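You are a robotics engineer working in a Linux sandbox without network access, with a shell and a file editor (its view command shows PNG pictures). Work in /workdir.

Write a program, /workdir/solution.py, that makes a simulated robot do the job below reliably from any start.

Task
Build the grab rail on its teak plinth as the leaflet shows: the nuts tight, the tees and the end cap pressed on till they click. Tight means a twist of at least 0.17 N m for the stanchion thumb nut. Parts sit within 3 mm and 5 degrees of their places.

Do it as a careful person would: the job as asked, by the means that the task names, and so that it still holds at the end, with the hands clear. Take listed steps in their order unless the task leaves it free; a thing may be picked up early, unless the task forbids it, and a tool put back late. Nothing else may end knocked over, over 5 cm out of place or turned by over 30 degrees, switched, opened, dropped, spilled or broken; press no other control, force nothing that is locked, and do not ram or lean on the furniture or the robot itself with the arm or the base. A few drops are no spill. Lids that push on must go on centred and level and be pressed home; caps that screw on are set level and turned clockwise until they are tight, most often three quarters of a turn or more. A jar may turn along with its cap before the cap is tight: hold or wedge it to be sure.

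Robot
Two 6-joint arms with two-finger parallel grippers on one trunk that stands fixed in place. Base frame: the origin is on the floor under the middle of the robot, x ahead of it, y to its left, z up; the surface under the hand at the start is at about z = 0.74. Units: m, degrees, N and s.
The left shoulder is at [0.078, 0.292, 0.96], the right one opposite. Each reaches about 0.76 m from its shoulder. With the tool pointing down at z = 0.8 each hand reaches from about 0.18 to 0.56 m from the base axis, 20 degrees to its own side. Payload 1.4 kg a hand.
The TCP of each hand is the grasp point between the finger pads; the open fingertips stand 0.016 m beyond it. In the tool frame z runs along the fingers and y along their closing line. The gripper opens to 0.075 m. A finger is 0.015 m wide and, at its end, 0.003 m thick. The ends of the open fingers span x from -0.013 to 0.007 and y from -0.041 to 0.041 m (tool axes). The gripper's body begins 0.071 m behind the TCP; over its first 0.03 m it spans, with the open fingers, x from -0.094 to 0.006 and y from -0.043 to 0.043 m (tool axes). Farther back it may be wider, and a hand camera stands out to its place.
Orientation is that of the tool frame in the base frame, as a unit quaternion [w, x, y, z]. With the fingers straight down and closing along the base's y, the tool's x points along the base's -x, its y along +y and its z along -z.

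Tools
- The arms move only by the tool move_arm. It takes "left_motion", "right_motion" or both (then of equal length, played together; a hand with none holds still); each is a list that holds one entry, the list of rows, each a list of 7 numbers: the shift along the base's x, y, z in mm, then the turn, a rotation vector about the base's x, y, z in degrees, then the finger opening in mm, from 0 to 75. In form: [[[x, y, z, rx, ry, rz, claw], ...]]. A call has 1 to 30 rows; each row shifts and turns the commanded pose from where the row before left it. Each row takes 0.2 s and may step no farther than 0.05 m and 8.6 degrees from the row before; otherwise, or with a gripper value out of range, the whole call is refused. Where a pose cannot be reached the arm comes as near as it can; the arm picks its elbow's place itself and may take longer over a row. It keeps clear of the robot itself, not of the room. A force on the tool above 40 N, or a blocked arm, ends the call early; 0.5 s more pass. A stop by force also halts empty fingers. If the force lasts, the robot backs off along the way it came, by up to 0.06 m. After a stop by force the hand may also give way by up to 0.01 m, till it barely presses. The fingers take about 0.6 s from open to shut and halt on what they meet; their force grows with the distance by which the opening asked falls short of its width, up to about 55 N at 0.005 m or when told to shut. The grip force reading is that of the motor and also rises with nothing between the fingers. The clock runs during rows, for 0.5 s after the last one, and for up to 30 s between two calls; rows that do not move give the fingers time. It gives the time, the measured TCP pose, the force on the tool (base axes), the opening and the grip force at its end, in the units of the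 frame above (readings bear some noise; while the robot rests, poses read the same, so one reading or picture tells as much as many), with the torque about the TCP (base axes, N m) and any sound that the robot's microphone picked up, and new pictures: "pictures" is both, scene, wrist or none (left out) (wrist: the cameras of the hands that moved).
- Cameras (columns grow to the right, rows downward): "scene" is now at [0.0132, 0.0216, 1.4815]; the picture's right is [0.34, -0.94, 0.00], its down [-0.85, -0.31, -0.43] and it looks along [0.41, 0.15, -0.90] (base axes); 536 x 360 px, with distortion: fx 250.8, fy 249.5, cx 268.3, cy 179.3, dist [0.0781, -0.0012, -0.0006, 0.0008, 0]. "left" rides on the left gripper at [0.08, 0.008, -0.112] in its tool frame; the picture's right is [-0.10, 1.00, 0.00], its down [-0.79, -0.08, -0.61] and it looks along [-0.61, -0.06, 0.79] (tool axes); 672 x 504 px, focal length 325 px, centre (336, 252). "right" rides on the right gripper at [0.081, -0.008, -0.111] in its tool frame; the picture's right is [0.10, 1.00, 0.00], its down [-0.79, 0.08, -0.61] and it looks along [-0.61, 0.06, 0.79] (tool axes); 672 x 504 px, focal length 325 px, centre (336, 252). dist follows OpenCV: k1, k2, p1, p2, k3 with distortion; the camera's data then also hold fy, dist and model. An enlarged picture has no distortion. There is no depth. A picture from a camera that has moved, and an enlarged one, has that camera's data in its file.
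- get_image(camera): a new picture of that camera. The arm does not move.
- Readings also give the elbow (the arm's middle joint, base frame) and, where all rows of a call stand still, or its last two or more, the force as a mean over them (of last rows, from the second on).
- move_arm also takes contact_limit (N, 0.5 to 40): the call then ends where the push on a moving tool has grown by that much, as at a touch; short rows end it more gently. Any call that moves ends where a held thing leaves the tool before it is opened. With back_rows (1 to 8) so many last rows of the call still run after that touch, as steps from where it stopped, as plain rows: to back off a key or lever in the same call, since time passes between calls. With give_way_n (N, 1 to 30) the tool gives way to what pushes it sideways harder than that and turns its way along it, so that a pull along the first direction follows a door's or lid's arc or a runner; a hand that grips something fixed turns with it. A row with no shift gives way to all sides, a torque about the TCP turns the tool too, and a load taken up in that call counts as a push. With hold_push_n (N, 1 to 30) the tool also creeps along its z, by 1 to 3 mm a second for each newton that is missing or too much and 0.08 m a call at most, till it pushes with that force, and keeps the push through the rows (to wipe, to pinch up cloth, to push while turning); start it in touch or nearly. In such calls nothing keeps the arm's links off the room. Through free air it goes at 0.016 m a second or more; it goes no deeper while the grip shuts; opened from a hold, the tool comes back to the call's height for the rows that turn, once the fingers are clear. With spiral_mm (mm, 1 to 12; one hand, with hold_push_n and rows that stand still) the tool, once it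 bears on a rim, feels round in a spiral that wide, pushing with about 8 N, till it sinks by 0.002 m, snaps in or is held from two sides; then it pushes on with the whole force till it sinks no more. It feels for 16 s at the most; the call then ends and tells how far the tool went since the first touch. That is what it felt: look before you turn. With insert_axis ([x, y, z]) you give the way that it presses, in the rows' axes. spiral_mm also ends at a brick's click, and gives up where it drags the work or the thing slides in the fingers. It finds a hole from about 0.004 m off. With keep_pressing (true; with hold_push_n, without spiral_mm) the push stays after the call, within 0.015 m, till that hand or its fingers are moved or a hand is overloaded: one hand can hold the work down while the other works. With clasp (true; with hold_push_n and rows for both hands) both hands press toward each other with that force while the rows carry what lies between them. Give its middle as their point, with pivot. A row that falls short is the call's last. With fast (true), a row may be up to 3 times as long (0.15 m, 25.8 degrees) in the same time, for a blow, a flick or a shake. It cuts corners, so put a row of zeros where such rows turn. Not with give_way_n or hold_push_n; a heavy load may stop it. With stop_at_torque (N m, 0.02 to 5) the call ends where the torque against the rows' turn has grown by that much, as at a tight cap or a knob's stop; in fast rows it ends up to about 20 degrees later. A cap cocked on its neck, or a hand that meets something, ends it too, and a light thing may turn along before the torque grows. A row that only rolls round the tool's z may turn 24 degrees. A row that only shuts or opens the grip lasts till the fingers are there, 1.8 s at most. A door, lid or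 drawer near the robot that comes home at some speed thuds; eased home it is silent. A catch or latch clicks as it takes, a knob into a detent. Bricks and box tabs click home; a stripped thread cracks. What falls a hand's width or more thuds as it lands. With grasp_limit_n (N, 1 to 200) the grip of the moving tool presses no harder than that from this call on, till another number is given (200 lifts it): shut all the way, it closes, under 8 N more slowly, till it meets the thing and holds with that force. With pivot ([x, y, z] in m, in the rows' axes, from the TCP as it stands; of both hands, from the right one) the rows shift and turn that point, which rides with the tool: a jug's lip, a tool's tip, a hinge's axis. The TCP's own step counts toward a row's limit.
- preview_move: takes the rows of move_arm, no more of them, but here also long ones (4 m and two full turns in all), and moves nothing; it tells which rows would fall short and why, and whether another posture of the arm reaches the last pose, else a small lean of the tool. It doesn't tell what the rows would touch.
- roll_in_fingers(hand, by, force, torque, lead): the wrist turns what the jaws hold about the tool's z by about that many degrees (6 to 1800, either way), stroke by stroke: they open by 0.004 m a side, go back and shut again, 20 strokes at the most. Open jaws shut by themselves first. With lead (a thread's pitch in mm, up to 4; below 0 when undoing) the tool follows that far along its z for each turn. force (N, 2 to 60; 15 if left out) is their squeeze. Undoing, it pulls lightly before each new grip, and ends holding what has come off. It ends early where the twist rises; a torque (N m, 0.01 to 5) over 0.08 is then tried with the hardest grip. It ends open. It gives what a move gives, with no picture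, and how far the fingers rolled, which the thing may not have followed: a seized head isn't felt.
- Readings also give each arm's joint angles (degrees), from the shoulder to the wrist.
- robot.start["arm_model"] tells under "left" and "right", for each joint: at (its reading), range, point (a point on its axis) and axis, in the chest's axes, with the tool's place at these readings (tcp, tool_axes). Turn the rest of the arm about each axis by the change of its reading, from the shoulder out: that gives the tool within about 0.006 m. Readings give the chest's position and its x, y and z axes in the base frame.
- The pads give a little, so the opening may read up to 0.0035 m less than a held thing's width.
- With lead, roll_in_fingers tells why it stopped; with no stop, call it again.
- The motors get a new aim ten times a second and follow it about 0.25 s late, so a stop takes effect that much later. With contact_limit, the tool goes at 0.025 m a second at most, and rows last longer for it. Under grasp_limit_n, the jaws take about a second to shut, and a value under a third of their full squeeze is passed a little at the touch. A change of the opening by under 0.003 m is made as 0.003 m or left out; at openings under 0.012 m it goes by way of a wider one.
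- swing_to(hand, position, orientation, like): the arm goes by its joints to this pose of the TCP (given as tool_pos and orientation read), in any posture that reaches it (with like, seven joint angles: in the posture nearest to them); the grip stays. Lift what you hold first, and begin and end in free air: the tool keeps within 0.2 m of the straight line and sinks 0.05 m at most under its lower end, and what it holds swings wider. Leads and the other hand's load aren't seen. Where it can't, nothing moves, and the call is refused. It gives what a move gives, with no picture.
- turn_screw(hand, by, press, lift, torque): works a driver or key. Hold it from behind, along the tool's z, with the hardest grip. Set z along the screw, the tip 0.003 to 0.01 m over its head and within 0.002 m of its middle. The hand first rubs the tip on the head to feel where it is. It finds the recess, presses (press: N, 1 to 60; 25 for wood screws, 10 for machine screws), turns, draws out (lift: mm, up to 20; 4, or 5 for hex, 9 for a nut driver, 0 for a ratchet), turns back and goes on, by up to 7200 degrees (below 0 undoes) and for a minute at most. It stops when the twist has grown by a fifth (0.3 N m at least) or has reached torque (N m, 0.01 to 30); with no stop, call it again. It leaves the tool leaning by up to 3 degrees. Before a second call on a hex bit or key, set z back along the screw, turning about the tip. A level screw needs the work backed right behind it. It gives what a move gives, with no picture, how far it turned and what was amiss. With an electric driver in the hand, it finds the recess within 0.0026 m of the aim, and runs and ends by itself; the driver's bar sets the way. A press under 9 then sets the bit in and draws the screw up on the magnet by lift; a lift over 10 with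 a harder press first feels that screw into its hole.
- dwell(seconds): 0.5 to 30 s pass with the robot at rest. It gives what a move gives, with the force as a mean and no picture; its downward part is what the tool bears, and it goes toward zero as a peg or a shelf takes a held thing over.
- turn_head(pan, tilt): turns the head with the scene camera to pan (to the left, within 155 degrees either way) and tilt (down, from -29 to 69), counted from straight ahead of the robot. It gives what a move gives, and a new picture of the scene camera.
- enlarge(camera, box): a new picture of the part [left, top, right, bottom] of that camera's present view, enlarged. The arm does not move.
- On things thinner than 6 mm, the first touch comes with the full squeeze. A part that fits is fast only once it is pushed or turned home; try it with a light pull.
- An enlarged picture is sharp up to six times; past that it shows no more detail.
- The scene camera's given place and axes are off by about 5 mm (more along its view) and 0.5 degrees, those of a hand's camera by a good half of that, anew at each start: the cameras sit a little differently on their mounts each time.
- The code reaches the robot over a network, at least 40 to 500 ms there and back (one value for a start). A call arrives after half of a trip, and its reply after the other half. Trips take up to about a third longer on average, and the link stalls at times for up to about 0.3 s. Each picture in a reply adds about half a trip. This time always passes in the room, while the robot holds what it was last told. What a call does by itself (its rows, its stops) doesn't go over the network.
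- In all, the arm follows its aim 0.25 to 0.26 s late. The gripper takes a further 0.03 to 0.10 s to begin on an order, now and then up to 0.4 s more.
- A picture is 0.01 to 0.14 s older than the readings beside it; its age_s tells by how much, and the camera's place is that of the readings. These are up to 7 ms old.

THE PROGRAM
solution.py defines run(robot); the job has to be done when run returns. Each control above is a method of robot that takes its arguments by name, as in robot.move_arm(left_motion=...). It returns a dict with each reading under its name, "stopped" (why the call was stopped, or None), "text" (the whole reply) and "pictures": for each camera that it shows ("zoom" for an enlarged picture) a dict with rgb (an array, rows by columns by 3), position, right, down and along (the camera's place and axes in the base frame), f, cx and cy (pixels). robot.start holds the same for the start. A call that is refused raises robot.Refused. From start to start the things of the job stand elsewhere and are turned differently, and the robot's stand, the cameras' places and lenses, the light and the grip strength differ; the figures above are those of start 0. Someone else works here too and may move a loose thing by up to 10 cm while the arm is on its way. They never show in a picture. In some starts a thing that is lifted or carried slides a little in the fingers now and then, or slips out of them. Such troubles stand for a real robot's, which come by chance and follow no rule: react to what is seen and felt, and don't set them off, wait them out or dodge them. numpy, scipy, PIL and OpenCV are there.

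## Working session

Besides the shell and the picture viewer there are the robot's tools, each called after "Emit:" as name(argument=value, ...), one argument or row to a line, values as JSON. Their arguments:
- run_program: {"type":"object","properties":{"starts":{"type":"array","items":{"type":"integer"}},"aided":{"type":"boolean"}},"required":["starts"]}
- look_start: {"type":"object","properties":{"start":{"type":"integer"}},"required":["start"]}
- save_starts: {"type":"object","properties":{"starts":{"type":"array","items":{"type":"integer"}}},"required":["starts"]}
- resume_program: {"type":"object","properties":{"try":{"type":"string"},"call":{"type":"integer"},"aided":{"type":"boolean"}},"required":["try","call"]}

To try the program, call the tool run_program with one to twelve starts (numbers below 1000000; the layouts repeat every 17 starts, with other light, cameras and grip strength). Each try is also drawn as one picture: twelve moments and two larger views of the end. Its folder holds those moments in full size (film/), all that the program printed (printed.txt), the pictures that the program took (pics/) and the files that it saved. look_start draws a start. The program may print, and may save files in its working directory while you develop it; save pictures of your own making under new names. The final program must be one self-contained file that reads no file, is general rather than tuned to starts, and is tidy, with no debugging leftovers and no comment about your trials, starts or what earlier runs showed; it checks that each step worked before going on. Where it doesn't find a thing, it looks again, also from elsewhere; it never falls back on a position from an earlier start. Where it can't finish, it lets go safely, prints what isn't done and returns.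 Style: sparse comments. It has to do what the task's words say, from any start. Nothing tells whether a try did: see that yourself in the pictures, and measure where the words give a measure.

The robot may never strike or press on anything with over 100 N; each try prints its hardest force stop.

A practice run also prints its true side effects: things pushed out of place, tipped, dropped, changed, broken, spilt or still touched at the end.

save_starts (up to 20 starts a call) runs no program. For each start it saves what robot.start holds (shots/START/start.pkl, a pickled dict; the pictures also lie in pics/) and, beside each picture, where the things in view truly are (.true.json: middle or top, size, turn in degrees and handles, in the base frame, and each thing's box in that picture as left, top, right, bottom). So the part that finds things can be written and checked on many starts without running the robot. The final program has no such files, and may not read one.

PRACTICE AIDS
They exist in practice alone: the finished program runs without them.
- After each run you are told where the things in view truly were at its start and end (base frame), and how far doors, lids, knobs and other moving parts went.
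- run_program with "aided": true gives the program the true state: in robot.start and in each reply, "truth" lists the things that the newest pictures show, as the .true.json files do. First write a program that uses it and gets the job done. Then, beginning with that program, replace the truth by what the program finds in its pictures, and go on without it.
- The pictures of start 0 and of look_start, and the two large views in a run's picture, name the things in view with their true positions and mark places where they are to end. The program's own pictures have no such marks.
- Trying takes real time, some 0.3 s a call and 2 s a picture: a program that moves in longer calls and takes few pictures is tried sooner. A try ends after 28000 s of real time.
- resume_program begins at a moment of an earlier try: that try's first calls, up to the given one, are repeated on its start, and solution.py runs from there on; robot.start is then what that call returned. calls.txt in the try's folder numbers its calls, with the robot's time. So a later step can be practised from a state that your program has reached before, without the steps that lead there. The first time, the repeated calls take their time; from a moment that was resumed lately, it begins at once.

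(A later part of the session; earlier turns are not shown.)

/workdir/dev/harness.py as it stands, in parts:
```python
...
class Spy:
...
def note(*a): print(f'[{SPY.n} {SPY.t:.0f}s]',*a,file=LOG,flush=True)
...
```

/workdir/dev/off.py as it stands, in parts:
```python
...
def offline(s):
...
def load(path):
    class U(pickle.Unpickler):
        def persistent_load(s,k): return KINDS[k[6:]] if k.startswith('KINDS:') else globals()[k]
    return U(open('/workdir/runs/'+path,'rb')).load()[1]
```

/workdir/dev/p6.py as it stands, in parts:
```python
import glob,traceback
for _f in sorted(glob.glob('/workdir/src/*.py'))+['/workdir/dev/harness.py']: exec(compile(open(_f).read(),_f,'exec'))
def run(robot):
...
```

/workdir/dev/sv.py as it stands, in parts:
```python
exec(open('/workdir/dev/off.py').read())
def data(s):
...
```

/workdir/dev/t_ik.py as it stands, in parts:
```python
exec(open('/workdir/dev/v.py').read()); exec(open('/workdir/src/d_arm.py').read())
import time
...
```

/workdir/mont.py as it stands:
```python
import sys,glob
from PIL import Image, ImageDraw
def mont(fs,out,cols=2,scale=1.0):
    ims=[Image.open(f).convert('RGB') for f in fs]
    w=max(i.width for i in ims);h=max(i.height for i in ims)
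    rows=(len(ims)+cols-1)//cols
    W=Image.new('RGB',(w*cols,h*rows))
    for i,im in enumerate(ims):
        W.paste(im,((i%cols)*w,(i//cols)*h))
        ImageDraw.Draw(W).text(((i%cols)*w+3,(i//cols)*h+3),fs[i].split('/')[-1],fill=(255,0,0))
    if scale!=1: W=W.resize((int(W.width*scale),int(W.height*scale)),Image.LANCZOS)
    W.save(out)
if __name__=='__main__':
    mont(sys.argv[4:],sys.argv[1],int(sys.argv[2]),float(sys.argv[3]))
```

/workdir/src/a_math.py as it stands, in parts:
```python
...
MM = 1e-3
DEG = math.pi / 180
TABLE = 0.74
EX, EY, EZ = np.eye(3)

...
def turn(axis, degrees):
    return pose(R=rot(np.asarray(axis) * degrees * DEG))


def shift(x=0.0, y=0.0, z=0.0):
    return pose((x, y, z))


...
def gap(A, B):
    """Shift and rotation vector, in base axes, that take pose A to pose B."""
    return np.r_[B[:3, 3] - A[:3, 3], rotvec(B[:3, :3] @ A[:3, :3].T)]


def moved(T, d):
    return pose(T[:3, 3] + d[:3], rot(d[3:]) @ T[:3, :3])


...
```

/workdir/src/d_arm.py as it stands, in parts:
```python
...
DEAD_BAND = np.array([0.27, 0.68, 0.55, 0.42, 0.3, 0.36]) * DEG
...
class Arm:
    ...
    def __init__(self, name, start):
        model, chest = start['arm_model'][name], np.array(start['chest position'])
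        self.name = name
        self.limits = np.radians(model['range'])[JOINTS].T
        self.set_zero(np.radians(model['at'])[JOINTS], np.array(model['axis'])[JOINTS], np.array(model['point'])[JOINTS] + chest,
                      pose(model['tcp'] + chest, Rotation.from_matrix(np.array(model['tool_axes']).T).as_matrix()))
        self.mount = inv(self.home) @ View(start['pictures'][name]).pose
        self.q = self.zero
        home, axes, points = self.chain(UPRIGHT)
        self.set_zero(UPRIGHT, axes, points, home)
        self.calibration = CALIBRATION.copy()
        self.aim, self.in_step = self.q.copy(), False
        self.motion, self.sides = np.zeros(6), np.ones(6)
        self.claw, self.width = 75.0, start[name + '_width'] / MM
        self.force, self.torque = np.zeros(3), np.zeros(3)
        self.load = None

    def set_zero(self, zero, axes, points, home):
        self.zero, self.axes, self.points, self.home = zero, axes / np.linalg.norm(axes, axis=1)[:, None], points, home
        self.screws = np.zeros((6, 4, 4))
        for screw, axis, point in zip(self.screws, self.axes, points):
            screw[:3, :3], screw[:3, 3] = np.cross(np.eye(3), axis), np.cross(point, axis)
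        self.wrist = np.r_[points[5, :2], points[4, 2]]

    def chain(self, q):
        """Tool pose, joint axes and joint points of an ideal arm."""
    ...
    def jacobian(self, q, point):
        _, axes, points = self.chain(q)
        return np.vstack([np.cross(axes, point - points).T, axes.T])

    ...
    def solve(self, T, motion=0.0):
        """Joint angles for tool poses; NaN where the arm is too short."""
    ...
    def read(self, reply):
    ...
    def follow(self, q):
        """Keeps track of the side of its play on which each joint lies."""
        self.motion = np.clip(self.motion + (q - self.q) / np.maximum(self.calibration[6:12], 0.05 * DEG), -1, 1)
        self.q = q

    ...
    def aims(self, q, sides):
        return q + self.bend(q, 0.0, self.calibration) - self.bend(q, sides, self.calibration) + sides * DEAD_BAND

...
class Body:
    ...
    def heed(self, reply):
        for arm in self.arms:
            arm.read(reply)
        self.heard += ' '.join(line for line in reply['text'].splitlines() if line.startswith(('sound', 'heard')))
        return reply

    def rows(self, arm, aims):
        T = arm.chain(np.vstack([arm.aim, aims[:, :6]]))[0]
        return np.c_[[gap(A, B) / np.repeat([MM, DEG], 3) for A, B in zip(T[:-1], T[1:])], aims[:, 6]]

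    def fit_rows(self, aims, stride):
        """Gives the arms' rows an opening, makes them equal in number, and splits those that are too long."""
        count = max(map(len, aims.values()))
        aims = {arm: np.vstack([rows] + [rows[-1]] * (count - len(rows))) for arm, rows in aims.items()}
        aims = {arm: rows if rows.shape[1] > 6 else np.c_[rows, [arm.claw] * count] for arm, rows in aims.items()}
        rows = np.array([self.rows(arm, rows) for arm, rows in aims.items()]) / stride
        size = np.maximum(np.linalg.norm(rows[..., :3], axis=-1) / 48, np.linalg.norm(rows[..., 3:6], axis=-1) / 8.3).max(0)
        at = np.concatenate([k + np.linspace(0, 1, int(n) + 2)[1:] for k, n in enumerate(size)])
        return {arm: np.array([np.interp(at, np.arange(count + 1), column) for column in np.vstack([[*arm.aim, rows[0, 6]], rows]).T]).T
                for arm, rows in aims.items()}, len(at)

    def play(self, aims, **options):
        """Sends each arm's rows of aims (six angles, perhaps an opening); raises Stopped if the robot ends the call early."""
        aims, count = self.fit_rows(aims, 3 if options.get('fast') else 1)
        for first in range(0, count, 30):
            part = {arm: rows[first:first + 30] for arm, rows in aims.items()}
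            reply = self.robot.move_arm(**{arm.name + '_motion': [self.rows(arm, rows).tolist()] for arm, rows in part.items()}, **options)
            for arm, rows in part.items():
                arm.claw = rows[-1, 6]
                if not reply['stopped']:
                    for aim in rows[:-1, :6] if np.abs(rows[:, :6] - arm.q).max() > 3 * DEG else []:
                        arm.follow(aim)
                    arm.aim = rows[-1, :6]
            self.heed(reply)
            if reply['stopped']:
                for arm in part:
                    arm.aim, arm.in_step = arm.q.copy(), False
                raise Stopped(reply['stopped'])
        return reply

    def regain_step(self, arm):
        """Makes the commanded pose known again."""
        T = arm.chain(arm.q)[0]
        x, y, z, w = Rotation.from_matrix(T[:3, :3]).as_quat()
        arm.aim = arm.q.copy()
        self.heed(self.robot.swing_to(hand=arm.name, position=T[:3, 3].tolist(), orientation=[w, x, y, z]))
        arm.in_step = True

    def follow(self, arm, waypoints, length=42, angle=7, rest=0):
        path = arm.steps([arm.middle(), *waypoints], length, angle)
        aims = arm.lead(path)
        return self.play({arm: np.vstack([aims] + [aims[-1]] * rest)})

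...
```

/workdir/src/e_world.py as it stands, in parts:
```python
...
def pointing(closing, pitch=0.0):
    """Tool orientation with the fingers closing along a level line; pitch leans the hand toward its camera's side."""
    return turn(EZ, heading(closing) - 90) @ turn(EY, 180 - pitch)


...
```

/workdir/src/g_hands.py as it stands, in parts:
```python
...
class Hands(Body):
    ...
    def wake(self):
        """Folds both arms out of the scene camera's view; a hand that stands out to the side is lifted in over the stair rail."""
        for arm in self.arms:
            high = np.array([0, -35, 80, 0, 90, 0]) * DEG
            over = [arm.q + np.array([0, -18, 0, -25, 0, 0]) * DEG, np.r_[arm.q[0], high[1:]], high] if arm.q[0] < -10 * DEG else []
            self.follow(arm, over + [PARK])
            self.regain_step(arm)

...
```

Emit:
run_program(
  starts=[1],
  aided=true,
)

```text
start 1: the program ran to its end; ended at 170 s after 89 calls; force stops 0; side effects: none; picture: runs/031_start1/film.png
truly, at the start (base frame, m): teak plinth middle [0.355, 0.025, 0.763], turned -90.0 degrees; stanchion pad middle [0.345, 0.222, 0.744], turned -91.0 degrees; rail stanchion middle [0.341, 0.292, 0.773], turned -84.0 degrees; stanchion pad middle [0.324, -0.204, 0.744], turned -103.0 degrees; rail stanchion middle [0.338, -0.282, 0.773], turned -93.0 degrees; leather grip middle [0.532, 0.015, 0.769], turned 176.0 degrees; grab rail tube middle [0.475, 0.027, 0.764], turned 176.0 degrees; tee fitting middle [0.57, 0.338, 0.755], turned 41.0 degrees; tee fitting middle [0.445, -0.162, 0.755], turned -105.0 degrees; stanchion thumb nut middle [0.445, 0.344, 0.747], turned -58.0 degrees; stanchion thumb nut middle [0.653, 0.214, 0.747], turned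 -174.0 degrees; stanchion thumb nut middle [0.565, -0.311, 0.747], turned 158.0 degrees; stanchion thumb nut middle [0.548, -0.124, 0.747], turned -65.0 degrees; rail end cap middle [0.442, -0.264, 0.753], turned 65.0 degrees; tube rest middle [0.504, 0.017, 0.755], turned -94.0 degrees; teal vinyl pleat middle [0.29, -0.418, 0.756], turned 0.0 degrees
truly, at the end (base frame, m): teak plinth middle [0.355, 0.025, 0.763], turned -90.0 degrees; stanchion pad middle [0.345, 0.222, 0.744], turned -91.0 degrees; rail stanchion middle [0.341, 0.292, 0.773], turned -84.0 degrees; stanchion pad middle [0.324, -0.204, 0.744], turned -103.0 degrees; rail stanchion middle [0.338, -0.282, 0.773], turned -93.0 degrees; leather grip middle [0.532, 0.015, 0.769], turned 176.0 degrees; grab rail tube middle [0.475, 0.027, 0.764], turned 176.0 degrees; tee fitting middle [0.445, -0.162, 0.755], turned -105.0 degrees; stanchion thumb nut middle [0.445, 0.344, 0.747], turned -58.0 degrees; stanchion thumb nut middle [0.653, 0.214, 0.747], turned -174.0 degrees; stanchion thumb nut middle [0.565, -0.311, 0.747], turned 158.0 degrees; stanchion thumb nut middle [0.548, -0.124, 0.747], turned -65.0 degrees; rail end cap middle [0.442, -0.264, 0.753], turned 65.0 degrees; tube rest middle [0.504, 0.017, 0.755], turned -94.0 degrees; blue vinyl bolster middle [0.375, -0.418, 0.759], turned 0.0 degrees; teal vinyl pleat middle [0.29, -0.418, 0.756], turned 0.0 degrees
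```

```bash
cd /workdir && cat runs/031_start1/notes.txt | cut -c1-150
```

```text
[11 24s] 0.3 2 [ 0.08  0.06 -0.17 -0.01  0.02  0.1 ] [0.08 0.08 0.1  0.08 0.1  0.08]
[17 36s] 0.3 4 [ 0.04  0.09 -0.03  0.05  0.08  0.12] [0.04 0.08 0.15 0.11 0.08 0.1 ]
[23 53s] 0.3 8 [0.09 0.03 0.09 0.15 0.01 0.16] [0.06 0.17 0.2  0.17 0.13 0.12]
[29 64s] 0.8 2 [ 0.02 -0.04  0.27  0.4  -0.05  0.17] [0.05 0.08 0.11 0.11 0.09 0.07]
[35 76s] 0.8 4 [ 0.11  0.14  0.21  0.28 -0.04  0.16] [0.05 0.14 0.16 0.16 0.14 0.08]
[41 93s] 0.8 8 [ 0.27  0.22  0.25  0.24 -0.22  0.24] [0.08 0.06 0.09 0.13 0.07 0.1 ]
[47 103s] 2.0 2 [ 0.36  0.2   0.28  0.31 -0.26  0.44] [0.09 0.13 0.17 0.13 0.13 0.12]
[53 116s] 2.0 4 [ 0.26  0.36  0.27  0.25 -0.28  0.38] [0.07 0.08 0.12 0.12 0.09 0.11]
[59 133s] 2.0 8 [ 0.34  0.26  0.24  0.15 -0.22  0.43] [0.11 0.11 0.11 0.13 0.1  0.07]
[60 134s] creep [ 0.5   0.3   0.31  0.19 -0.25  0.44] [-0.17  0.44  0.3   0.29  0.61 -0.02]
[61 135s] creep [ 0.61  0.3   0.31  0.15 -0.24  0.49] [-0.22  0.5   0.36  0.39  0.66 -0.01]
[62 136s] creep [0.63 0.61 0.66 0.62 0.15 0.66] [-0.18  0.25  0.07 -0.02  0.33 -0.12]
[63 138s] creep [0.63 0.58 0.69 0.6  0.14 0.66] [-0.12  0.34  0.1   0.06  0.4  -0.06]
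[64 139s] creep [0.74 0.74 0.85 0.59 0.14 0.77] [-0.17  0.24 -0.    0.13  0.46 -0.11]
[65 140s] creep [0.74 0.74 0.87 0.59 0.14 0.77] [-0.11  0.3   0.04  0.19  0.52 -0.05]
[66 141s] creep [0.92 0.72 0.86 0.54 0.13 0.96] [-0.23  0.38  0.11  0.3   0.59 -0.18]
[67 142s] creep [0.93 0.72 0.88 0.6  0.13 0.96] [-0.18  0.44  0.15  0.3   0.65 -0.12]
[68 143s] creep [0.87 0.8  0.89 0.71 0.63 0.87] [-0.06  0.42  0.2   0.25  0.21  0.03]
[69 144s] creep [0.86 0.81 0.9  0.7  0.63 0.87] [0.01 0.47 0.25 0.32 0.27 0.09]
[70 145s] creep [0.98 0.84 0.9  0.73 0.6  0.93] [-0.05  0.5   0.31  0.35  0.36  0.09]
[71 146s] creep [1.03 0.97 1.   1.   0.61 1.11] [-0.04  0.43  0.27  0.14  0.41 -0.03]
[72 147s] creep [1.14 1.12 1.09 1.2  0.63 1.33] [-0.09  0.34  0.24 -0.    0.45 -0.19]
[73 148s] creep [1.15 1.12 1.09 1.2  0.63 1.34] [-0.04  0.4   0.3   0.06  0.51 -0.14]
[74 150s] creep [1.24 1.09 1.1  1.19 0.62 1.54] [-0.07  0.49  0.35  0.13  0.58 -0.28]
[75 151s] creep [1.32 1.11 1.11 1.17 0.62 1.57] [-0.09  0.53  0.4   0.21  0.64 -0.25]
[76 152s] creep [1.32 1.29 1.19 1.4  1.04 1.56] [-0.03  0.41  0.38  0.04  0.28 -0.18]
[77 153s] creep [1.35 1.34 1.37 1.5  1.05 1.64] [-0.    0.42  0.26  0.    0.33 -0.2 ]
[78 154s] creep [1.39 1.42 1.4  1.47 1.03 1.65] [ 0.02  0.4   0.29  0.09  0.41 -0.15]
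[79 155s] creep [1.45 1.43 1.46 1.58 1.02 1.68] [ 0.02  0.45  0.29  0.04  0.48 -0.12]
[80 156s] creep [1.43 1.43 1.46 1.57 1.05 1.67] [ 0.1   0.51  0.35  0.11  0.51 -0.05]
[81 157s] creep [1.69 1.43 1.43 1.52 1.03 1.84] [-0.1   0.57  0.44  0.22  0.59 -0.16]
[82 158s] creep [1.7  1.43 1.46 1.57 1.03 1.85] [-0.05  0.63  0.47  0.23  0.65 -0.11]
[83 159s] creep [1.68 1.69 1.76 1.97 1.43 1.84] [ 0.03  0.43  0.23 -0.11  0.31 -0.04]
[84 160s] creep [1.67 1.7  1.8  2.01 1.43 1.77] [ 0.1   0.48  0.25 -0.09  0.37  0.09]
[85 162s] dwell [1.68 1.7  1.8  2.01 1.44 1.78]
[86 164s] dwell [1.7  1.69 1.81 1.98 1.42 1.85]
[87 166s] dwell [1.7  1.71 1.87 2.01 1.42 1.85]
[88 168s] dwell [1.71 1.71 1.87 2.01 1.42 1.85]
[89 170s] dwell [1.71 1.72 1.88 2.   1.43 1.85]
```

```bash
cd /workdir && cat > /tmp/a1.py <<'EOF'
exec(open('/workdir/dev/off.py').read())
h=offline(1); arm=h.left; q0=arm.solve(shift(.36,.2,.95)@pointing(EY,0)); print(q0/DEG)
J=arm.jacobian(q0,arm.chain(q0)[0][:3,3]); sides=np.array([1,1,-1,1,-1,1])
U=np.repeat([MM,DEG],3)
print('per deg',(J*DEG/U[:,None]).round(1))
log=pickle.load(open('runs/031_start1/log.pkl','rb'))
for k in range(0,54,6):
    E=np.array([J@(e*sides*DEG)/U for _,_,e in log[k:k+6]]); print(log[k][0],len(log[k][1]),E.mean(0),E.std(0))
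import re
for l in open('runs/031_start1/notes.txt'):
    if 'creep' in l:
        a,b=[np.array(x.split(),float) for x in re.findall(r'\[([-\d. ]+)\]',l.split('creep')[1])]
        print(J@((b*DEG-DEAD_BAND)*sides)/U, J@(a*DEG*sides)/U)
EOF
python3 /tmp/a1.py
```

```text
[16.21 18.88 88.6  71.77 90.   16.2 ]
per deg [[-1.8 -0.1 -4.3 -4.   0.8 -0. ]
 [-5.3  0.   1.3  1.2  2.8 -0.8]
 [-0.  -5.2 -3.7  0.7 -0.2  0. ]
 [ 0.   0.3  0.3  0.3  1.  -0. ]
 [ 0.   1.   1.   1.  -0.3  0. ]
 [-1.   0.  -0.  -0.   0.   1. ]]
0.3 2 [-0.84 -0.34 -0.95  0.04  0.22  0.02] [0.3  0.27 0.38 0.1  0.1  0.09]
0.3 4 [-0.48 -0.41 -0.55 -0.03  0.19  0.08] [0.27 0.51 0.51 0.07 0.07 0.06]
0.3 8 [-0.37 -0.56  0.3   0.01  0.09  0.07] [0.18 0.37 0.24 0.1  0.17 0.08]
0.8 2 [-0.45  0.03  1.47  0.07  0.07  0.15] [0.37 0.38 0.37 0.07 0.15 0.1 ]
0.8 4 [-0.41 -0.51  0.24  0.1   0.19  0.04] [0.23 0.23 0.16 0.12 0.16 0.1 ]
0.8 8 [-0.19 -1.01 -0.06  0.26  0.13 -0.03] [0.21 0.49 0.23 0.06 0.1  0.06]
2.0 2 [-0.49 -1.5   0.15  0.31  0.16  0.09] [0.38 0.31 0.87 0.12 0.1  0.08]
2.0 4 [-0.1  -0.9  -0.78  0.36  0.25  0.13] [0.32 0.25 0.3  0.09 0.09 0.08]
2.0 8 [-0.04 -1.65 -0.44  0.25  0.11  0.09] [0.37 0.43 0.22 0.11 0.12 0.13]
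[-0.    1.9   0.3  -0.33 -0.03  0.06] [-0.14 -2.43 -0.33  0.28  0.1  -0.06]
[-0.11  2.06  0.29 -0.35  0.08  0.12] [-0.18 -3.12 -0.36  0.26  0.07 -0.12]
[ 0.53  2.73  0.16 -0.13 -0.37 -0.03] [-0.96 -4.32 -0.27  0.01  0.59  0.03]
[ 0.16  2.23 -0.13 -0.16 -0.21 -0.03] [-0.74 -4.36 -0.02 -0.01  0.51  0.03]
[-0.5   2.57  0.08 -0.2  -0.13 -0.03] [-0.22 -5.23 -0.26 -0.01  0.5   0.03]
[-0.74  2.06 -0.03 -0.23 -0.04 -0.03] [-0.13 -5.25 -0.19 -0.02  0.48  0.03]
[-0.73  2.64 -0.09 -0.27  0.1  -0.04] [-0.28 -6.36 -0.15 -0.03  0.42  0.04]
[-0.71  2.12 -0.24 -0.32  0.13 -0.03] [-0.45 -6.37 -0.04 -0.01  0.46  0.03]
[-0.14  2.47 -0.08  0.07 -0.1   0.  ] [-1.17 -7.26 -0.24 -0.44  0.77 -0.01]
[-0.38  1.91 -0.1   0.03 -0.02 -0.01] [-1.07 -7.23 -0.26 -0.45  0.76  0.  ]
[-0.22  1.94  0.01 -0.06  0.01  0.05] [-1.38 -7.79 -0.4  -0.4   0.81 -0.06]
[ 0.41  1.64  0.09 -0.17 -0.21 -0.08] [-2.15 -8.02 -0.52 -0.33  1.11  0.07]
[ 0.91  1.78  0.36 -0.26 -0.39 -0.19] [-2.8  -8.7  -0.82 -0.28  1.36  0.18]
[ 0.78  1.31  0.33 -0.3  -0.32 -0.19] [-2.81 -8.76 -0.82 -0.28  1.36  0.18]
[ 0.7   1.41  0.11 -0.34 -0.19 -0.3 ] [-2.88 -9.39 -0.64 -0.29  1.31  0.29]
[ 0.57  1.35  0.15 -0.38 -0.11 -0.25] [-2.89 -9.87 -0.72 -0.29  1.3   0.24]
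[ 1.38  1.81  0.51 -0.11 -0.47 -0.24] [ -3.84 -10.85  -1.11  -0.6    1.74   0.23]
[ 0.93  1.63 -0.01 -0.13 -0.37 -0.29] [ -3.54 -11.21  -0.63  -0.62   1.71   0.28]
[ 0.59  1.33  0.29 -0.2  -0.31 -0.26] [ -3.35 -11.44  -0.96  -0.59   1.72   0.25]
[ 0.73  1.06  0.01 -0.26 -0.29 -0.23] [ -3.63 -11.7   -0.72  -0.57   1.78   0.22]
[ 0.54  0.51 -0.03 -0.27 -0.21 -0.24] [ -3.58 -11.68  -0.72  -0.6    1.78   0.23]
[ 0.76  1.44  0.09 -0.33 -0.11 -0.15] [ -3.95 -13.14  -0.87  -0.59   1.75   0.14]
[ 0.7   0.95 -0.09 -0.37 -0.06 -0.15] [ -4.04 -13.18  -0.72  -0.58   1.77   0.14]
[ 1.2   1.31 -0.25 -0.13 -0.44 -0.16] [ -4.68 -14.08  -0.6   -0.87   2.23   0.14]
[ 1.03  0.68 -0.41 -0.18 -0.38 -0.1 ] [ -4.66 -13.98  -0.48  -0.86   2.24   0.08]
```

```bash
cd /workdir && cat > solution.py <<'EOF'
import glob,traceback
for _f in sorted(glob.glob('/workdir/src/*.py'))+['/workdir/dev/harness.py']: exec(compile(open(_f).read(),_f,'exec'))
def run(robot):
    global SPY
    np.set_printoptions(precision=2,suppress=True,linewidth=200)
    SPY=robot=Spy(robot); h=Job(robot)
    h.wake(); arm=h.left
    q0=arm.solve(shift(.36,.2,.95)@pointing(EY,0)); h.follow(arm,[q0],rest=2)
    U=np.repeat([MM,DEG],3); T0=arm.chain(arm.aim)[0]; C=T0.copy()
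    def go(row,n=1):
        nonlocal C
        r=h.heed(robot.move_arm(left_motion=[[list(row)+[75]]*n]))
        for _ in range(n): C=moved(C,np.array(row)*U)
        return r
    def show(t): note(t,gap(T0,C)/U,gap(C,arm.chain(arm.q)[0])/U,np.array(SPY.last['left_joint angles'])[2])
    r=go([0]*6); note(r['text'])
    for k in range(5): go([0,.04,0,0,0,.04],30); show('tiny')
    for k in range(5): go([0,.14,0,0,0,.14],30); show('tiny2')
    for k in range(14): go([0,.25,0,0,0,0]); show('y')
    go([0,0,-3,0,0,0],4)
    for k in range(14): go([0,0,-.25,0,0,0]); show('z')
    for k in range(14): go([0,0,0,0,0,.1]); show('rz')
EOF
```

```text
(no output)
```

Emit:
run_program(
  starts=[1],
  aided=true,
)

```text
start 1: the program ran to its end; ended at 131 s after 59 calls; force stops 0; side effects: none; picture: runs/032_start1/film.png
truly, at the start (base frame, m): teak plinth middle [0.355, 0.025, 0.763], turned -90.0 degrees; stanchion pad middle [0.345, 0.222, 0.744], turned -91.0 degrees; rail stanchion middle [0.341, 0.292, 0.773], turned -84.0 degrees; stanchion pad middle [0.324, -0.204, 0.744], turned -103.0 degrees; rail stanchion middle [0.338, -0.282, 0.773], turned -93.0 degrees; leather grip middle [0.532, 0.015, 0.769], turned 176.0 degrees; grab rail tube middle [0.475, 0.027, 0.764], turned 176.0 degrees; tee fitting middle [0.57, 0.338, 0.755], turned 41.0 degrees; tee fitting middle [0.445, -0.162, 0.755], turned -105.0 degrees; stanchion thumb nut middle [0.445, 0.344, 0.747], turned -58.0 degrees; stanchion thumb nut middle [0.653, 0.214, 0.747], turned -174.0 degrees; stanchion thumb nut middle [0.565, -0.311, 0.747], turned 158.0 degrees; stanchion thumb nut middle [0.548, -0.124, 0.747], turned -65.0 degrees; rail end cap middle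 [0.442, -0.264, 0.753], turned 65.0 degrees; tube rest middle [0.504, 0.017, 0.755], turned -94.0 degrees; teal vinyl pleat middle [0.29, -0.418, 0.756], turned 0.0 degrees
truly, at the end (base frame, m): teak plinth middle [0.355, 0.025, 0.763], turned -90.0 degrees; stanchion pad middle [0.345, 0.222, 0.744], turned -91.0 degrees; rail stanchion middle [0.341, 0.292, 0.773], turned -84.0 degrees; stanchion pad middle [0.324, -0.204, 0.744], turned -103.0 degrees; rail stanchion middle [0.338, -0.282, 0.773], turned -93.0 degrees; leather grip middle [0.532, 0.015, 0.769], turned 176.0 degrees; grab rail tube middle [0.475, 0.027, 0.764], turned 176.0 degrees; tee fitting middle [0.445, -0.162, 0.755], turned -105.0 degrees; stanchion thumb nut middle [0.445, 0.344, 0.747], turned -58.0 degrees; stanchion thumb nut middle [0.653, 0.214, 0.747], turned -174.0 degrees; stanchion thumb nut middle [0.565, -0.311, 0.747], turned 158.0 degrees; stanchion thumb nut middle [0.548, -0.124, 0.747], turned -65.0 degrees; rail end cap middle [0.442, -0.264, 0.753], turned 65.0 degrees; tube rest middle [0.504, 0.017, 0.755], turned -94.0 degrees; blue vinyl bolster middle [0.375, -0.418, 0.759], turned 0.0 degrees; teal vinyl pleat middle [0.29, -0.418, 0.756], turned 0.0 degrees
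```

```bash
cd /workdir && cat runs/032_start1/notes.txt | cut -c1-150
```

```text
[6 14s] time: 14.5
left_tool_pos: [0.3616, 0.199, 0.952]
left_orientation: [0.007, -0.001, 1.0, -0.001]
left_ft_force: [-3.5, 1.6, -1.0]
left_mean force: [-2.65, 1.42, -0.72]
left_ft_torque: [-0.01, -0.06, -0.05]
left_width: 0.075
left_gripper_force: 0.1
left_joint angles: [16.3, 18.8, 0.0, 88.8, 71.6, 90.1, 16.4]
left_elbow: [0.161, 0.2701, 1.21]
right_tool_pos: [0.3378, -0.3018, 1.1534]
right_orientation: [0.702, 0.0, 0.712, -0.004]
right_ft_force: [0.5, 0.9, -0.5]
right_mean force: [0.36, -0.4, -0.12]
right_ft_torque: [0.0, -0.01, 0.01]
right_width: 0.075
right_gripper_force: 0.1
right_joint angles: [-0.2, -55.3, 0.0, 138.0, 8.1, 90.1, -0.3]
right_elbow: [-0.137, -0.2991, 1.11]
left joints allow a turn about the tool's z of: [140.0, -100.0]
chest position: [-0.0001, 0.0, 0.9599]
chest axes: [[1.0, 0.0, 0.0], [0.0, 1.0, 0.0], [0.0, 0.0, 1.0]]
head pan, tilt: [4.1, 61.2]
[7 21s] tiny [ 0.   1.2  0.   0.  -0.   1.2] [-0.19 -0.5   1.24 -0.33 -0.27 -0.14] 0.0
[8 28s] tiny [0.  2.4 0.  0.  0.  2.4] [-0.45 -1.72  1.36 -0.25 -0.18 -0.55] 0.0
[9 35s] tiny [0.  3.6 0.  0.  0.  3.6] [-0.1  -3.14  1.19 -0.18 -0.23 -0.54] 0.0
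[10 42s] tiny [0.  4.8 0.  0.  0.  4.8] [ 0.16 -4.82  0.94 -0.22 -0.27 -0.5 ] 0.0
[11 49s] tiny [0. 6. 0. 0. 0. 6.] [ 0.28 -6.54  0.79 -0.21 -0.26 -0.62] 0.0
[12 56s] tiny2 [ 0.  10.2  0.   0.   0.  10.2] [ 0.5  -8.42 -0.24 -0.08  0.05 -0.81] 0.0
[13 63s] tiny2 [ 0.  14.4  0.   0.   0.  14.4] [ -0.05 -10.05  -2.56   0.06   0.51  -0.43] 0.0
[14 70s] tiny2 [ 0.  18.6  0.   0.   0.  18.6] [  0.39 -11.27  -2.48   0.07   0.49  -0.83] 0.0
[15 76s] tiny2 [ 0.  22.8  0.  -0.   0.  22.8] [  0.85 -12.15  -2.16   0.07   0.57  -0.66] 0.0
[16 83s] tiny2 [ 0. 27.  0. -0.  0. 27.] [ -0.47 -13.57  -2.36   0.1    0.61  -0.65] 0.0
[17 84s] y [ 0.   27.25  0.   -0.    0.   27.  ] [ -0.47 -13.82  -2.36   0.1    0.61  -0.65] 0.0
[18 85s] y [ 0.  27.5  0.  -0.   0.  27. ] [ -0.34 -13.68  -2.19   0.08   0.57  -0.55] 0.0
[19 86s] y [ 0.   27.75  0.   -0.    0.   27.  ] [ -0.41 -13.86  -2.19   0.09   0.58  -0.54] 0.0
[20 88s] y [ 0. 28.  0. -0.  0. 27.] [ -0.06 -13.56  -2.02   0.05   0.54  -0.42] 0.0
[21 89s] y [ 0.   28.25  0.   -0.    0.   27.  ] [ -0.06 -13.81  -2.02   0.05   0.54  -0.42] 0.0
[22 90s] y [ 0.  28.5  0.  -0.   0.  27. ] [ -0.06 -14.06  -1.95   0.05   0.53  -0.42] 0.0
[23 91s] y [ 0.   28.75  0.   -0.    0.   27.  ] [  0.06 -13.94  -1.95   0.04   0.53  -0.33] 0.0
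[24 92s] y [ 0. 29.  0. -0.  0. 27.] [  0.06 -14.19  -1.95   0.04   0.53  -0.33] 0.0
[25 93s] y [ 0.   29.25  0.   -0.    0.   27.  ] [  0.06 -14.3   -1.95   0.05   0.53  -0.32] 0.0
[26 94s] y [ 0.  29.5  0.  -0.   0.  27. ] [ -0.14 -14.48  -2.16   0.06   0.59  -0.32] 0.0
[27 95s] y [ 0.   29.75  0.   -0.    0.   27.  ] [ -0.14 -14.73  -2.16   0.06   0.59  -0.32] 0.0
[28 96s] y [ 0. 30.  0. -0.  0. 27.] [ -0.11 -14.72  -2.16   0.05   0.6   -0.29] 0.0
[29 97s] y [ 0.   30.25  0.   -0.    0.   27.  ] [ -0.2  -14.88  -2.22   0.05   0.59  -0.28] 0.0
[30 98s] y [ 0.  30.5  0.  -0.   0.  27. ] [ -0.2  -14.99  -2.25   0.09   0.6   -0.23] 0.0
[32 101s] z [  0.    30.5  -12.25  -0.     0.    27.  ] [ -0.39 -14.26   0.19   0.05   0.44  -0.11] 0.0
[33 102s] z [  0.   30.5 -12.5  -0.    0.   27. ] [ -0.45 -14.26   0.44   0.05   0.45  -0.11] 0.0
[34 103s] z [  0.    30.5  -12.75  -0.     0.    27.  ] [ -0.45 -14.19   0.62   0.05   0.46  -0.11] 0.0
[35 104s] z [  0.   30.5 -13.   -0.    0.   27. ] [ -0.76 -14.19  -0.02   0.06   0.49  -0.11] 0.0
[36 106s] z [  0.    30.5  -13.25  -0.     0.    27.  ] [ -0.85 -14.15   0.08   0.08   0.54  -0.11] 0.0
[37 107s] z [  0.   30.5 -13.5  -0.    0.   27. ] [ -1.01 -14.06   0.27   0.08   0.55  -0.11] 0.0
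[38 108s] z [  0.    30.5  -13.75  -0.     0.    27.  ] [ -1.01 -14.06   0.52   0.08   0.55  -0.11] 0.0
[39 109s] z [  0.   30.5 -14.   -0.    0.   27. ] [ -0.17 -14.19   0.55   0.05   0.35  -0.11] 0.0
[40 110s] z [  0.    30.5  -14.25  -0.     0.    27.  ] [ -0.17 -14.19   0.73   0.05   0.36  -0.11] 0.0
[41 111s] z [  0.   30.5 -14.5  -0.    0.   27. ] [ -0.17 -14.19   0.98   0.05   0.36  -0.11] 0.0
[42 112s] z [  0.    30.5  -14.75  -0.     0.    27.  ] [ -0.32 -14.1    1.17   0.05   0.36  -0.1 ] 0.0
[43 113s] z [  0.   30.5 -15.   -0.    0.   27. ] [ -0.32 -14.1    1.42   0.05   0.36  -0.1 ] 0.0
[44 114s] z [  0.    30.5  -15.25  -0.     0.    27.  ] [ -0.32 -14.1    1.6    0.06   0.37  -0.1 ] 0.0
[45 115s] z [  0.   30.5 -15.5  -0.    0.   27. ] [  0.15 -13.73   1.74   0.01   0.3   -0.03] 0.0
[46 116s] rz [  0.   30.5 -15.5  -0.    0.   27.1] [  0.08 -13.83   1.53   0.     0.3   -0.14] 0.0
[47 118s] rz [  0.   30.5 -15.5  -0.    0.   27.2] [  0.08 -13.83   1.53   0.     0.3   -0.24] 0.0
[48 118s] rz [  0.   30.5 -15.5  -0.    0.   27.3] [ -0.07 -13.66   1.33   0.02   0.32  -0.33] 0.0
[49 120s] rz [  0.   30.5 -15.5  -0.    0.   27.4] [ -0.56 -13.98  -0.38   0.03   0.33  -0.36] 0.0
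[50 121s] rz [  0.   30.5 -15.5  -0.    0.   27.5] [ -0.63 -13.91  -0.38   0.03   0.34  -0.46] 0.0
[51 122s] rz [  0.   30.5 -15.5  -0.    0.   27.6] [ -0.63 -13.91  -0.38   0.03   0.34  -0.56] 0.0
[52 123s] rz [  0.   30.5 -15.5  -0.    0.   27.7] [ -0.83 -13.82  -0.43   0.04   0.42  -0.65] 0.0
[53 124s] rz [  0.   30.5 -15.5  -0.    0.   27.8] [ -0.83 -13.82  -0.43   0.04   0.42  -0.75] 0.0
[54 125s] rz [  0.   30.5 -15.5  -0.    0.   27.9] [ -0.69 -13.71  -0.42   0.02   0.42  -0.32] 0.0
[55 126s] rz [  0.   30.5 -15.5  -0.    0.   28. ] [ -0.7  -13.74  -0.49   0.02   0.42  -0.47] 0.0
[56 127s] rz [  0.   30.5 -15.5  -0.    0.   28.1] [ -0.77 -13.74  -0.49   0.02   0.43  -0.57] 0.0
[57 128s] rz [  0.   30.5 -15.5  -0.    0.   28.2] [ -0.77 -13.74  -0.49   0.02   0.43  -0.67] 0.0
[58 129s] rz [  0.   30.5 -15.5  -0.    0.   28.3] [ -0.77 -13.67  -0.49   0.03   0.43  -0.77] 0.0
[59 130s] rz [  0.   30.5 -15.5  -0.    0.   28.4] [ -0.5  -13.89  -0.56   0.02   0.39  -0.43] 0.0
```

```bash
cd /workdir && python3 - <<'EOF'
import re
p='src/d_arm.py'; s=open(p).read()
s=s.replace('''        self.aim, self.in_step = self.q.copy(), False
        self.motion''','''        self.hold()
        self.motion''')
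s=s.replace('''    def set_zero(self''','''    def hold(self):
        """Takes the present pose for the commanded one, which is about right after a stop."""
        self.aim, self.command, self.in_step = self.q.copy(), self.chain(self.q)[0], False

    def set_zero(self''')
s=s.replace('''    def rows(self, arm, aims):
        T = arm.chain(np.vstack([arm.aim, aims[:, :6]]))[0]
        return np.c_[[gap(A, B) / np.repeat([MM, DEG], 3) for A, B in zip(T[:-1], T[1:])], aims[:, 6]]
''','''    def rows(self, arm, aims):
        """Rows in whole tenths of a mm, as the robot takes them, and the commanded pose that they end at."""
        command, rows = arm.command, []
        for T, opening in zip(arm.chain(aims[:, :6])[0], aims[:, 6]):
            step = gap(command, T) / UNITS
            rows.append([*step[:3].round(1), *step[3:].round(2), opening])
            command = moved(command, rows[-1][:6] * UNITS)
        return np.array(rows), command
''')
s=s.replace("rows = np.array([self.rows(arm, rows) for arm, rows in aims.items()]) / stride","rows = np.array([self.rows(arm, rows)[0] for arm, rows in aims.items()]) / stride")
s=s.replace('''            reply = self.robot.move_arm(**{arm.name + '_motion': [self.rows(arm, rows).tolist()] for arm, rows in part.items()}, **options)
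''','''            sent = {arm: self.rows(arm, rows) for arm, rows in part.items()}
            reply = self.robot.move_arm(**{arm.name + '_motion': [rows.tolist()] for arm, (rows, _) in sent.items()}, **options)
''')
s=s.replace("arm.aim = rows[-1, :6]","arm.aim, arm.command = rows[-1, :6], sent[arm][1]")
s=s.replace('''                    arm.aim, arm.in_step = arm.q.copy(), False
                raise''','''                    arm.hold()
                raise''')
s=s.replace('''        T = arm.chain(arm.q)[0]
        x, y, z, w = Rotation.from_matrix(T[:3, :3]).as_quat()
        arm.aim = arm.q.copy()
        self.heed(self.robot.swing_to(hand=arm.name, position=T[:3, 3].tolist(), orientation=[w, x, y, z]))''','''        arm.hold()
        x, y, z, w = Rotation.from_matrix(arm.command[:3, :3]).as_quat()
        self.heed(self.robot.swing_to(hand=arm.name, position=arm.command[:3, 3].tolist(), orientation=[w, x, y, z]))''')
open(p,'w').write(s)
p='src/a_math.py'; s=open(p).read()
s=s.replace("TABLE = 0.74\n","UNITS = np.repeat([MM, DEG], 3)\nTABLE = 0.74\n")
open(p,'w').write(s)
p='src/h_work.py'; s=open(p).read()
s=s.replace("np.repeat([MM, DEG], 3)","UNITS")
open(p,'w').write(s)
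EOF
cat > solution.py <<'EOF'
import glob,traceback
for _f in sorted(glob.glob('/workdir/src/*.py'))+['/workdir/dev/harness.py']: exec(compile(open(_f).read(),_f,'exec'))
def run(robot):
    global SPY
    np.set_printoptions(precision=2,suppress=True,linewidth=200)
    SPY=robot=Spy(robot); h=Job(robot)
    h.wake(); rng=np.random.default_rng(0); log=[]
    T={h.left:shift(.33,.15,.88)@pointing(EY,5),h.right:shift(.5,-.15,.87)@turn(EZ,40)@pointing(EY,-10)}
    for arm in h.arms: h.follow(arm,[arm.solve(T[arm])],rest=2)
    for least,dist in ((.5,8),(1.2,8),(1.2,14),(2,20)):
      for prof in ([0,0],[.6,.25,0,0],[.8,.6,.4,.2,0,0]):
        E={a:[] for a in h.arms}
        for k in range(7):
            R={};Q={}
            for arm in h.arms:
                G=shift(*rng.normal(size=3)*MM)@T[arm]; q,behind=arm.solve(np.array([G,shift(z=dist*MM)@G]))
                sides=np.where(np.abs(q-behind)>.02*DEG,np.sign(q-behind),1); run=sides*np.maximum(np.abs(q-behind),least*DEG)
                aim=q+sides*DEAD_BAND; back=q-run-sides*DEAD_BAND
                R[arm]=np.vstack([back,back,aim-np.outer(prof,run)]); Q[arm]=q,sides,run
            h.play(R)
            for arm in h.arms:
                q,sides,run=Q[arm]; E[arm].append(np.r_[(arm.q-q)/DEG*sides,gap(arm.chain(q)[0],arm.chain(arm.q)[0])[:3]/MM])
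        for arm in h.arms: note(arm.name[0],least,dist,len(prof),np.mean(E[arm],0),np.std(E[arm],0)); log.append((arm.name,least,dist,prof,Q[arm],E[arm]))
    pickle.dump(log,open('log.pkl','wb'))
EOF
```

```text
(no output)
```

Emit:
run_program(
  starts=[11],
  aided=true,
)

```text
start 11: the program crashed; ended at 13 s after 5 calls; force stops 0; side effects: none; picture: runs/033_start11/film.png
truly, at the start (base frame, m): teak plinth middle [0.217, 0.118, 0.763], turned -87.0 degrees; stanchion pad middle [0.224, 0.321, 0.744], turned -95.0 degrees; rail stanchion middle [0.231, 0.411, 0.773], turned -93.0 degrees; stanchion pad middle [0.208, -0.088, 0.744], turned -91.0 degrees; rail stanchion middle [0.225, -0.175, 0.773], turned 71.0 degrees; leather grip middle [0.416, 0.163, 0.769], turned -172.0 degrees; grab rail tube middle [0.358, 0.163, 0.764], turned -172.0 degrees; tee fitting middle [0.41, 0.43, 0.755], turned 44.0 degrees; tee fitting middle [0.392, -0.048, 0.765], turned -93.0 degrees; stanchion thumb nut middle [0.482, 0.41, 0.747], turned -22.0 degrees; stanchion thumb nut middle [0.442, 0.314, 0.747], turned 79.0 degrees; stanchion thumb nut middle [0.443, -0.139, 0.747], turned -167.0 degrees; stanchion thumb nut middle [0.334, -0.142, 0.747], turned -82.0 degrees; rail end cap middle [0.447, -0.025, 0.753], turned 141.0 degrees; tube rest middle [0.388, 0.159, 0.755], turned -82.0 degrees; blue vinyl bolster middle [0.275, -0.318, 0.759], turned 0.0 degrees
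truly, at the end (base frame, m): teak plinth middle [0.217, 0.118, 0.763], turned -87.0 degrees; stanchion pad middle [0.224, 0.321, 0.744], turned -95.0 degrees; rail stanchion middle [0.231, 0.411, 0.773], turned -93.0 degrees; stanchion pad middle [0.208, -0.088, 0.744], turned -91.0 degrees; rail stanchion middle [0.225, -0.175, 0.773], turned 71.0 degrees; leather grip middle [0.416, 0.163, 0.769], turned -172.0 degrees; grab rail tube middle [0.358, 0.163, 0.764], turned -172.0 degrees; tee fitting middle [0.41, 0.43, 0.755], turned 44.0 degrees; tee fitting middle [0.392, -0.048, 0.765], turned -93.0 degrees; stanchion thumb nut middle [0.482, 0.41, 0.747], turned -22.0 degrees; stanchion thumb nut middle [0.442, 0.314, 0.747], turned 79.0 degrees; stanchion thumb nut middle [0.443, -0.139, 0.747], turned -167.0 degrees; stanchion thumb nut middle [0.334, -0.142, 0.747], turned -82.0 degrees; rail end cap middle [0.447, -0.025, 0.753], turned 141.0 degrees; tube rest middle [0.388, 0.159, 0.755], turned -82.0 degrees; grab rail leaflet middle [0.636, 0.155, 0.873], turned -88.0 degrees
  r = _umath_linalg.det(a, signature=signature)
Traceback (most recent call last):
  File "solution.py", line 9, in run
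    for arm in h.arms: h.follow(arm,[arm.solve(T[arm])],rest=2)
                       ~~~~~~~~^^^^^^^^^^^^^^^^^^^^^^^^^^^^^^^^
  File "/workdir/src/d_arm.py", line 223, in follow
    path = arm.steps([arm.middle(), *waypoints], length, angle)
  File "/workdir/src/d_arm.py", line 153, in steps
    moves = np.array([gap(A, B) for A, B in zip(T[:-1], T[1:])])
                      ~~~^^^^^^
  File "/workdir/src/a_math.py", line 69, in gap
    return np.r_[B[:3, 3] - A[:3, 3], rotvec(B[:3, :3] @ A[:3, :3].T)]
                                      ~~~~~~^^^^^^^^^^^^^^^^^^^^^^^^^
  File "/workdir/src/a_math.py", line 36, in rotvec
    return Rotation.from_matrix(R).as_rotvec()
           ~~~~~~~~~~~~~~~~~~~~^^^
  File "scipy/spatial/transform/_rotation.pyx", line 1159, in scipy.spatial.transform._rotation.Rotation.from_matrix
numpy.linalg.LinAlgError: SVD did not converge
```

```bash
cd /workdir && cat runs/033_start11/notes.txt | cut -d']' -f2- | sort -s -k1,1 | cut -c1-170
```

```text
(no output)
```

```bash
cd /workdir && sed -i 's/shift(.5,-.15,.87)@turn(EZ,40)@pointing(EY,-10)/shift(.48,-.2,.87)@turn(EZ,40)@pointing(EY,10)/' solution.py && python3 -c "
exec(open('/workdir/dev/off.py').read())
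h=offline(11); print(h.right.solve(shift(.48,-.2,.87)@turn(EZ,40)@pointing(EY,10))/DEG, h.left.solve(shift(.33,.15,.88)@pointing(EY,5))/DEG)"
```

```text
[ 14.22  38.52  76.21  55.32  85.61 -25.43] [ 26.63  15.83 108.32  50.6   92.27  26.55]
```

Emit:
run_program(
  starts=[11],
  aided=true,
)

```text
start 11: the program ran to its end; ended at 174 s after 90 calls; force stops 0; side effects: none; picture: runs/034_start11/film.png
truly, at the start (base frame, m): teak plinth middle [0.217, 0.118, 0.763], turned -87.0 degrees; stanchion pad middle [0.224, 0.321, 0.744], turned -95.0 degrees; rail stanchion middle [0.231, 0.411, 0.773], turned -93.0 degrees; stanchion pad middle [0.208, -0.088, 0.744], turned -91.0 degrees; rail stanchion middle [0.225, -0.175, 0.773], turned 71.0 degrees; leather grip middle [0.416, 0.163, 0.769], turned -172.0 degrees; grab rail tube middle [0.358, 0.163, 0.764], turned -172.0 degrees; tee fitting middle [0.41, 0.43, 0.755], turned 44.0 degrees; tee fitting middle [0.392, -0.048, 0.765], turned -93.0 degrees; stanchion thumb nut middle [0.482, 0.41, 0.747], turned -22.0 degrees; stanchion thumb nut middle [0.442, 0.314, 0.747], turned 79.0 degrees; stanchion thumb nut middle [0.443, -0.139, 0.747], turned -167.0 degrees; stanchion thumb nut middle [0.334, -0.142, 0.747], turned -82.0 degrees; rail end cap middle [0.447, -0.025, 0.753], turned 141.0 degrees; tube rest middle [0.388, 0.159, 0.755], turned -82.0 degrees; blue vinyl bolster middle [0.275, -0.318, 0.759], turned 0.0 degrees
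truly, at the end (base frame, m): teak plinth middle [0.217, 0.118, 0.763], turned -87.0 degrees; stanchion pad middle [0.224, 0.321, 0.744], turned -95.0 degrees; rail stanchion middle [0.231, 0.411, 0.773], turned -93.0 degrees; stanchion pad middle [0.208, -0.088, 0.744], turned -91.0 degrees; rail stanchion middle [0.225, -0.175, 0.773], turned 71.0 degrees; leather grip middle [0.416, 0.163, 0.769], turned -172.0 degrees; grab rail tube middle [0.358, 0.163, 0.764], turned -172.0 degrees; tee fitting middle [0.41, 0.43, 0.755], turned 44.0 degrees; tee fitting middle [0.392, -0.048, 0.765], turned -93.0 degrees; stanchion thumb nut middle [0.482, 0.41, 0.747], turned -22.0 degrees; stanchion thumb nut middle [0.442, 0.314, 0.747], turned 79.0 degrees; stanchion thumb nut middle [0.443, -0.139, 0.747], turned -167.0 degrees; stanchion thumb nut middle [0.334, -0.142, 0.747], turned -82.0 degrees; rail end cap middle [0.447, -0.025, 0.753], turned 141.0 degrees; tube rest middle [0.388, 0.159, 0.755], turned -82.0 degrees; white vinyl pleat middle [0.36, -0.318, 0.756], turned 0.0 degrees
```

```bash
cd /workdir && cat runs/034_start11/notes.txt | cut -d']' -f2- | sort -s -k1,1 | cut -c1-170
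```

```text
 l 0.5 8 2 [ 0.09 -0.13  0.64  0.51 -0.06  0.07 -1.55 -0.01 -1.94] [0.11 0.21 0.25 0.21 0.06 0.17 0.72 0.59 1.14]
 l 0.5 8 4 [-0.01  0.18  0.13  0.01 -0.14  0.08 -1.01  0.04 -1.37] [0.11 0.18 0.19 0.19 0.11 0.1  0.72 0.76 0.75]
 l 0.5 8 6 [-0.01  0.15  0.21  0.1  -0.24 -0.05 -1.18 -0.06 -1.54] [0.16 0.11 0.14 0.13 0.16 0.22 0.35 0.62 0.93]
 l 1.2 8 2 [ 0.01 -0.11 -0.03 -0.04 -0.02  0.15  0.06 -0.28  0.67] [0.18 0.14 0.22 0.22 0.11 0.19 0.39 1.23 1.09]
 l 1.2 8 4 [ 0.05  0.14  0.26  0.02 -0.18  0.06 -1.83 -0.   -1.7 ] [0.07 0.15 0.21 0.18 0.08 0.09 0.54 0.27 0.48]
 l 1.2 8 6 [-0.04 -0.03  0.37  0.19 -0.23 -0.11 -1.34  0.28 -1.25] [0.15 0.22 0.22 0.19 0.09 0.2  0.41 0.86 0.68]
 l 1.2 14 2 [-0.17  0.05 -0.01  0.17 -0.05 -0.1   1.03  0.45 -0.23] [0.18 0.28 0.41 0.23 0.1  0.2  1.61 1.18 0.97]
 l 1.2 14 4 [ 0.01  0.15  0.03 -0.08 -0.16 -0.04 -0.89 -0.15 -0.82] [0.1  0.18 0.2  0.1  0.15 0.16 0.75 0.64 0.68]
 l 1.2 14 6 [-0.04  0.09  0.18 -0.02 -0.2  -0.11 -1.26  0.33 -1.12] [0.13 0.08 0.16 0.21 0.13 0.1  0.46 0.4  0.67]
 l 2 20 2 [ 0.02 -0.36  0.59  0.21 -0.08  0.07 -2.    0.55 -0.49] [0.28 0.44 0.61 0.3  0.09 0.32 2.51 1.61 1.14]
 l 2 20 4 [ 0.03  0.01  0.4   0.14 -0.1  -0.   -1.77  0.4  -1.61] [0.12 0.16 0.18 0.15 0.05 0.15 0.72 0.72 0.91]
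 l 2 20 6 [-0.01  0.14  0.08 -0.07 -0.16 -0.1  -1.02  0.13 -0.94] [0.1  0.23 0.22 0.17 0.08 0.17 0.6  0.74 0.84]
 r 0.5 8 2 [ 0.02 -0.11  0.2   0.26  0.09 -0.04  0.31 -0.08 -0.02] [0.19 0.16 0.23 0.31 0.07 0.15 0.59 1.25 1.95]
 r 0.5 8 4 [-0.03  0.01  0.07  0.04 -0.08  0.03 -0.22 -0.04 -0.41] [0.1  0.12 0.36 0.24 0.09 0.12 0.86 0.79 1.45]
 r 0.5 8 6 [ 0.11  0.22  0.16  0.13 -0.06  0.04 -0.81  0.88 -2.26] [0.07 0.23 0.3  0.17 0.07 0.17 0.76 0.44 1.33]
 r 1.2 8 2 [-0.06 -0.28  0.24  0.3  -0.09 -0.02  0.47 -0.09  0.98] [0.15 0.35 0.43 0.32 0.08 0.17 1.07 0.98 2.23]
 r 1.2 8 4 [ 0.16 -0.17  0.2   0.16 -0.14  0.09 -0.52  1.64  0.35] [0.13 0.17 0.27 0.22 0.15 0.15 0.84 0.66 1.11]
 r 1.2 8 6 [ 0.09 -0.08  0.34  0.15 -0.27  0.1  -1.34  1.25 -0.88] [0.06 0.14 0.24 0.13 0.18 0.15 0.69 0.45 0.77]
 r 1.2 14 2 [ 0.01 -0.35  0.    0.04 -0.05 -0.03  0.63  0.35  2.52] [0.11 0.39 0.73 0.38 0.1  0.1  2.   0.9  1.23]
 r 1.2 14 4 [ 0.11  0.1  -0.03  0.   -0.23  0.04 -0.36  1.49 -0.6 ] [0.14 0.21 0.35 0.26 0.12 0.12 0.8  1.1  0.63]
 r 1.2 14 6 [ 0.03  0.1  -0.12 -0.16 -0.14  0.1  -0.45  0.63 -0.21] [0.09 0.17 0.4  0.25 0.13 0.17 0.91 0.51 0.61]
 r 2 20 2 [-0.09 -0.12 -0.53 -0.05 -0.17 -0.04  2.6   0.43  3.17] [0.17 0.44 0.85 0.45 0.08 0.27 2.34 1.06 1.52]
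 r 2 20 4 [-0.04 -0.15  0.25  0.05 -0.24 -0.09 -0.86  0.15 -0.05] [0.07 0.28 0.41 0.26 0.14 0.11 0.84 0.48 0.78]
 r 2 20 6 [ 0.11  0.01  0.16  0.03 -0.06  0.1  -0.96  0.86 -0.75] [0.09 0.13 0.23 0.16 0.05 0.09 0.66 0.72 0.96]
```

```bash
cd /workdir && ls runs/030_start11/film | tail -5; python3 mont.py pics/m.png 2 0.8 runs/030_start11/fits/0470.jpg $(ls runs/030_start11/film/* | tail -1)
```

```text
07_375s.png
08_513s.png
09_670s.png
10_742s.png
11_838s.png
```

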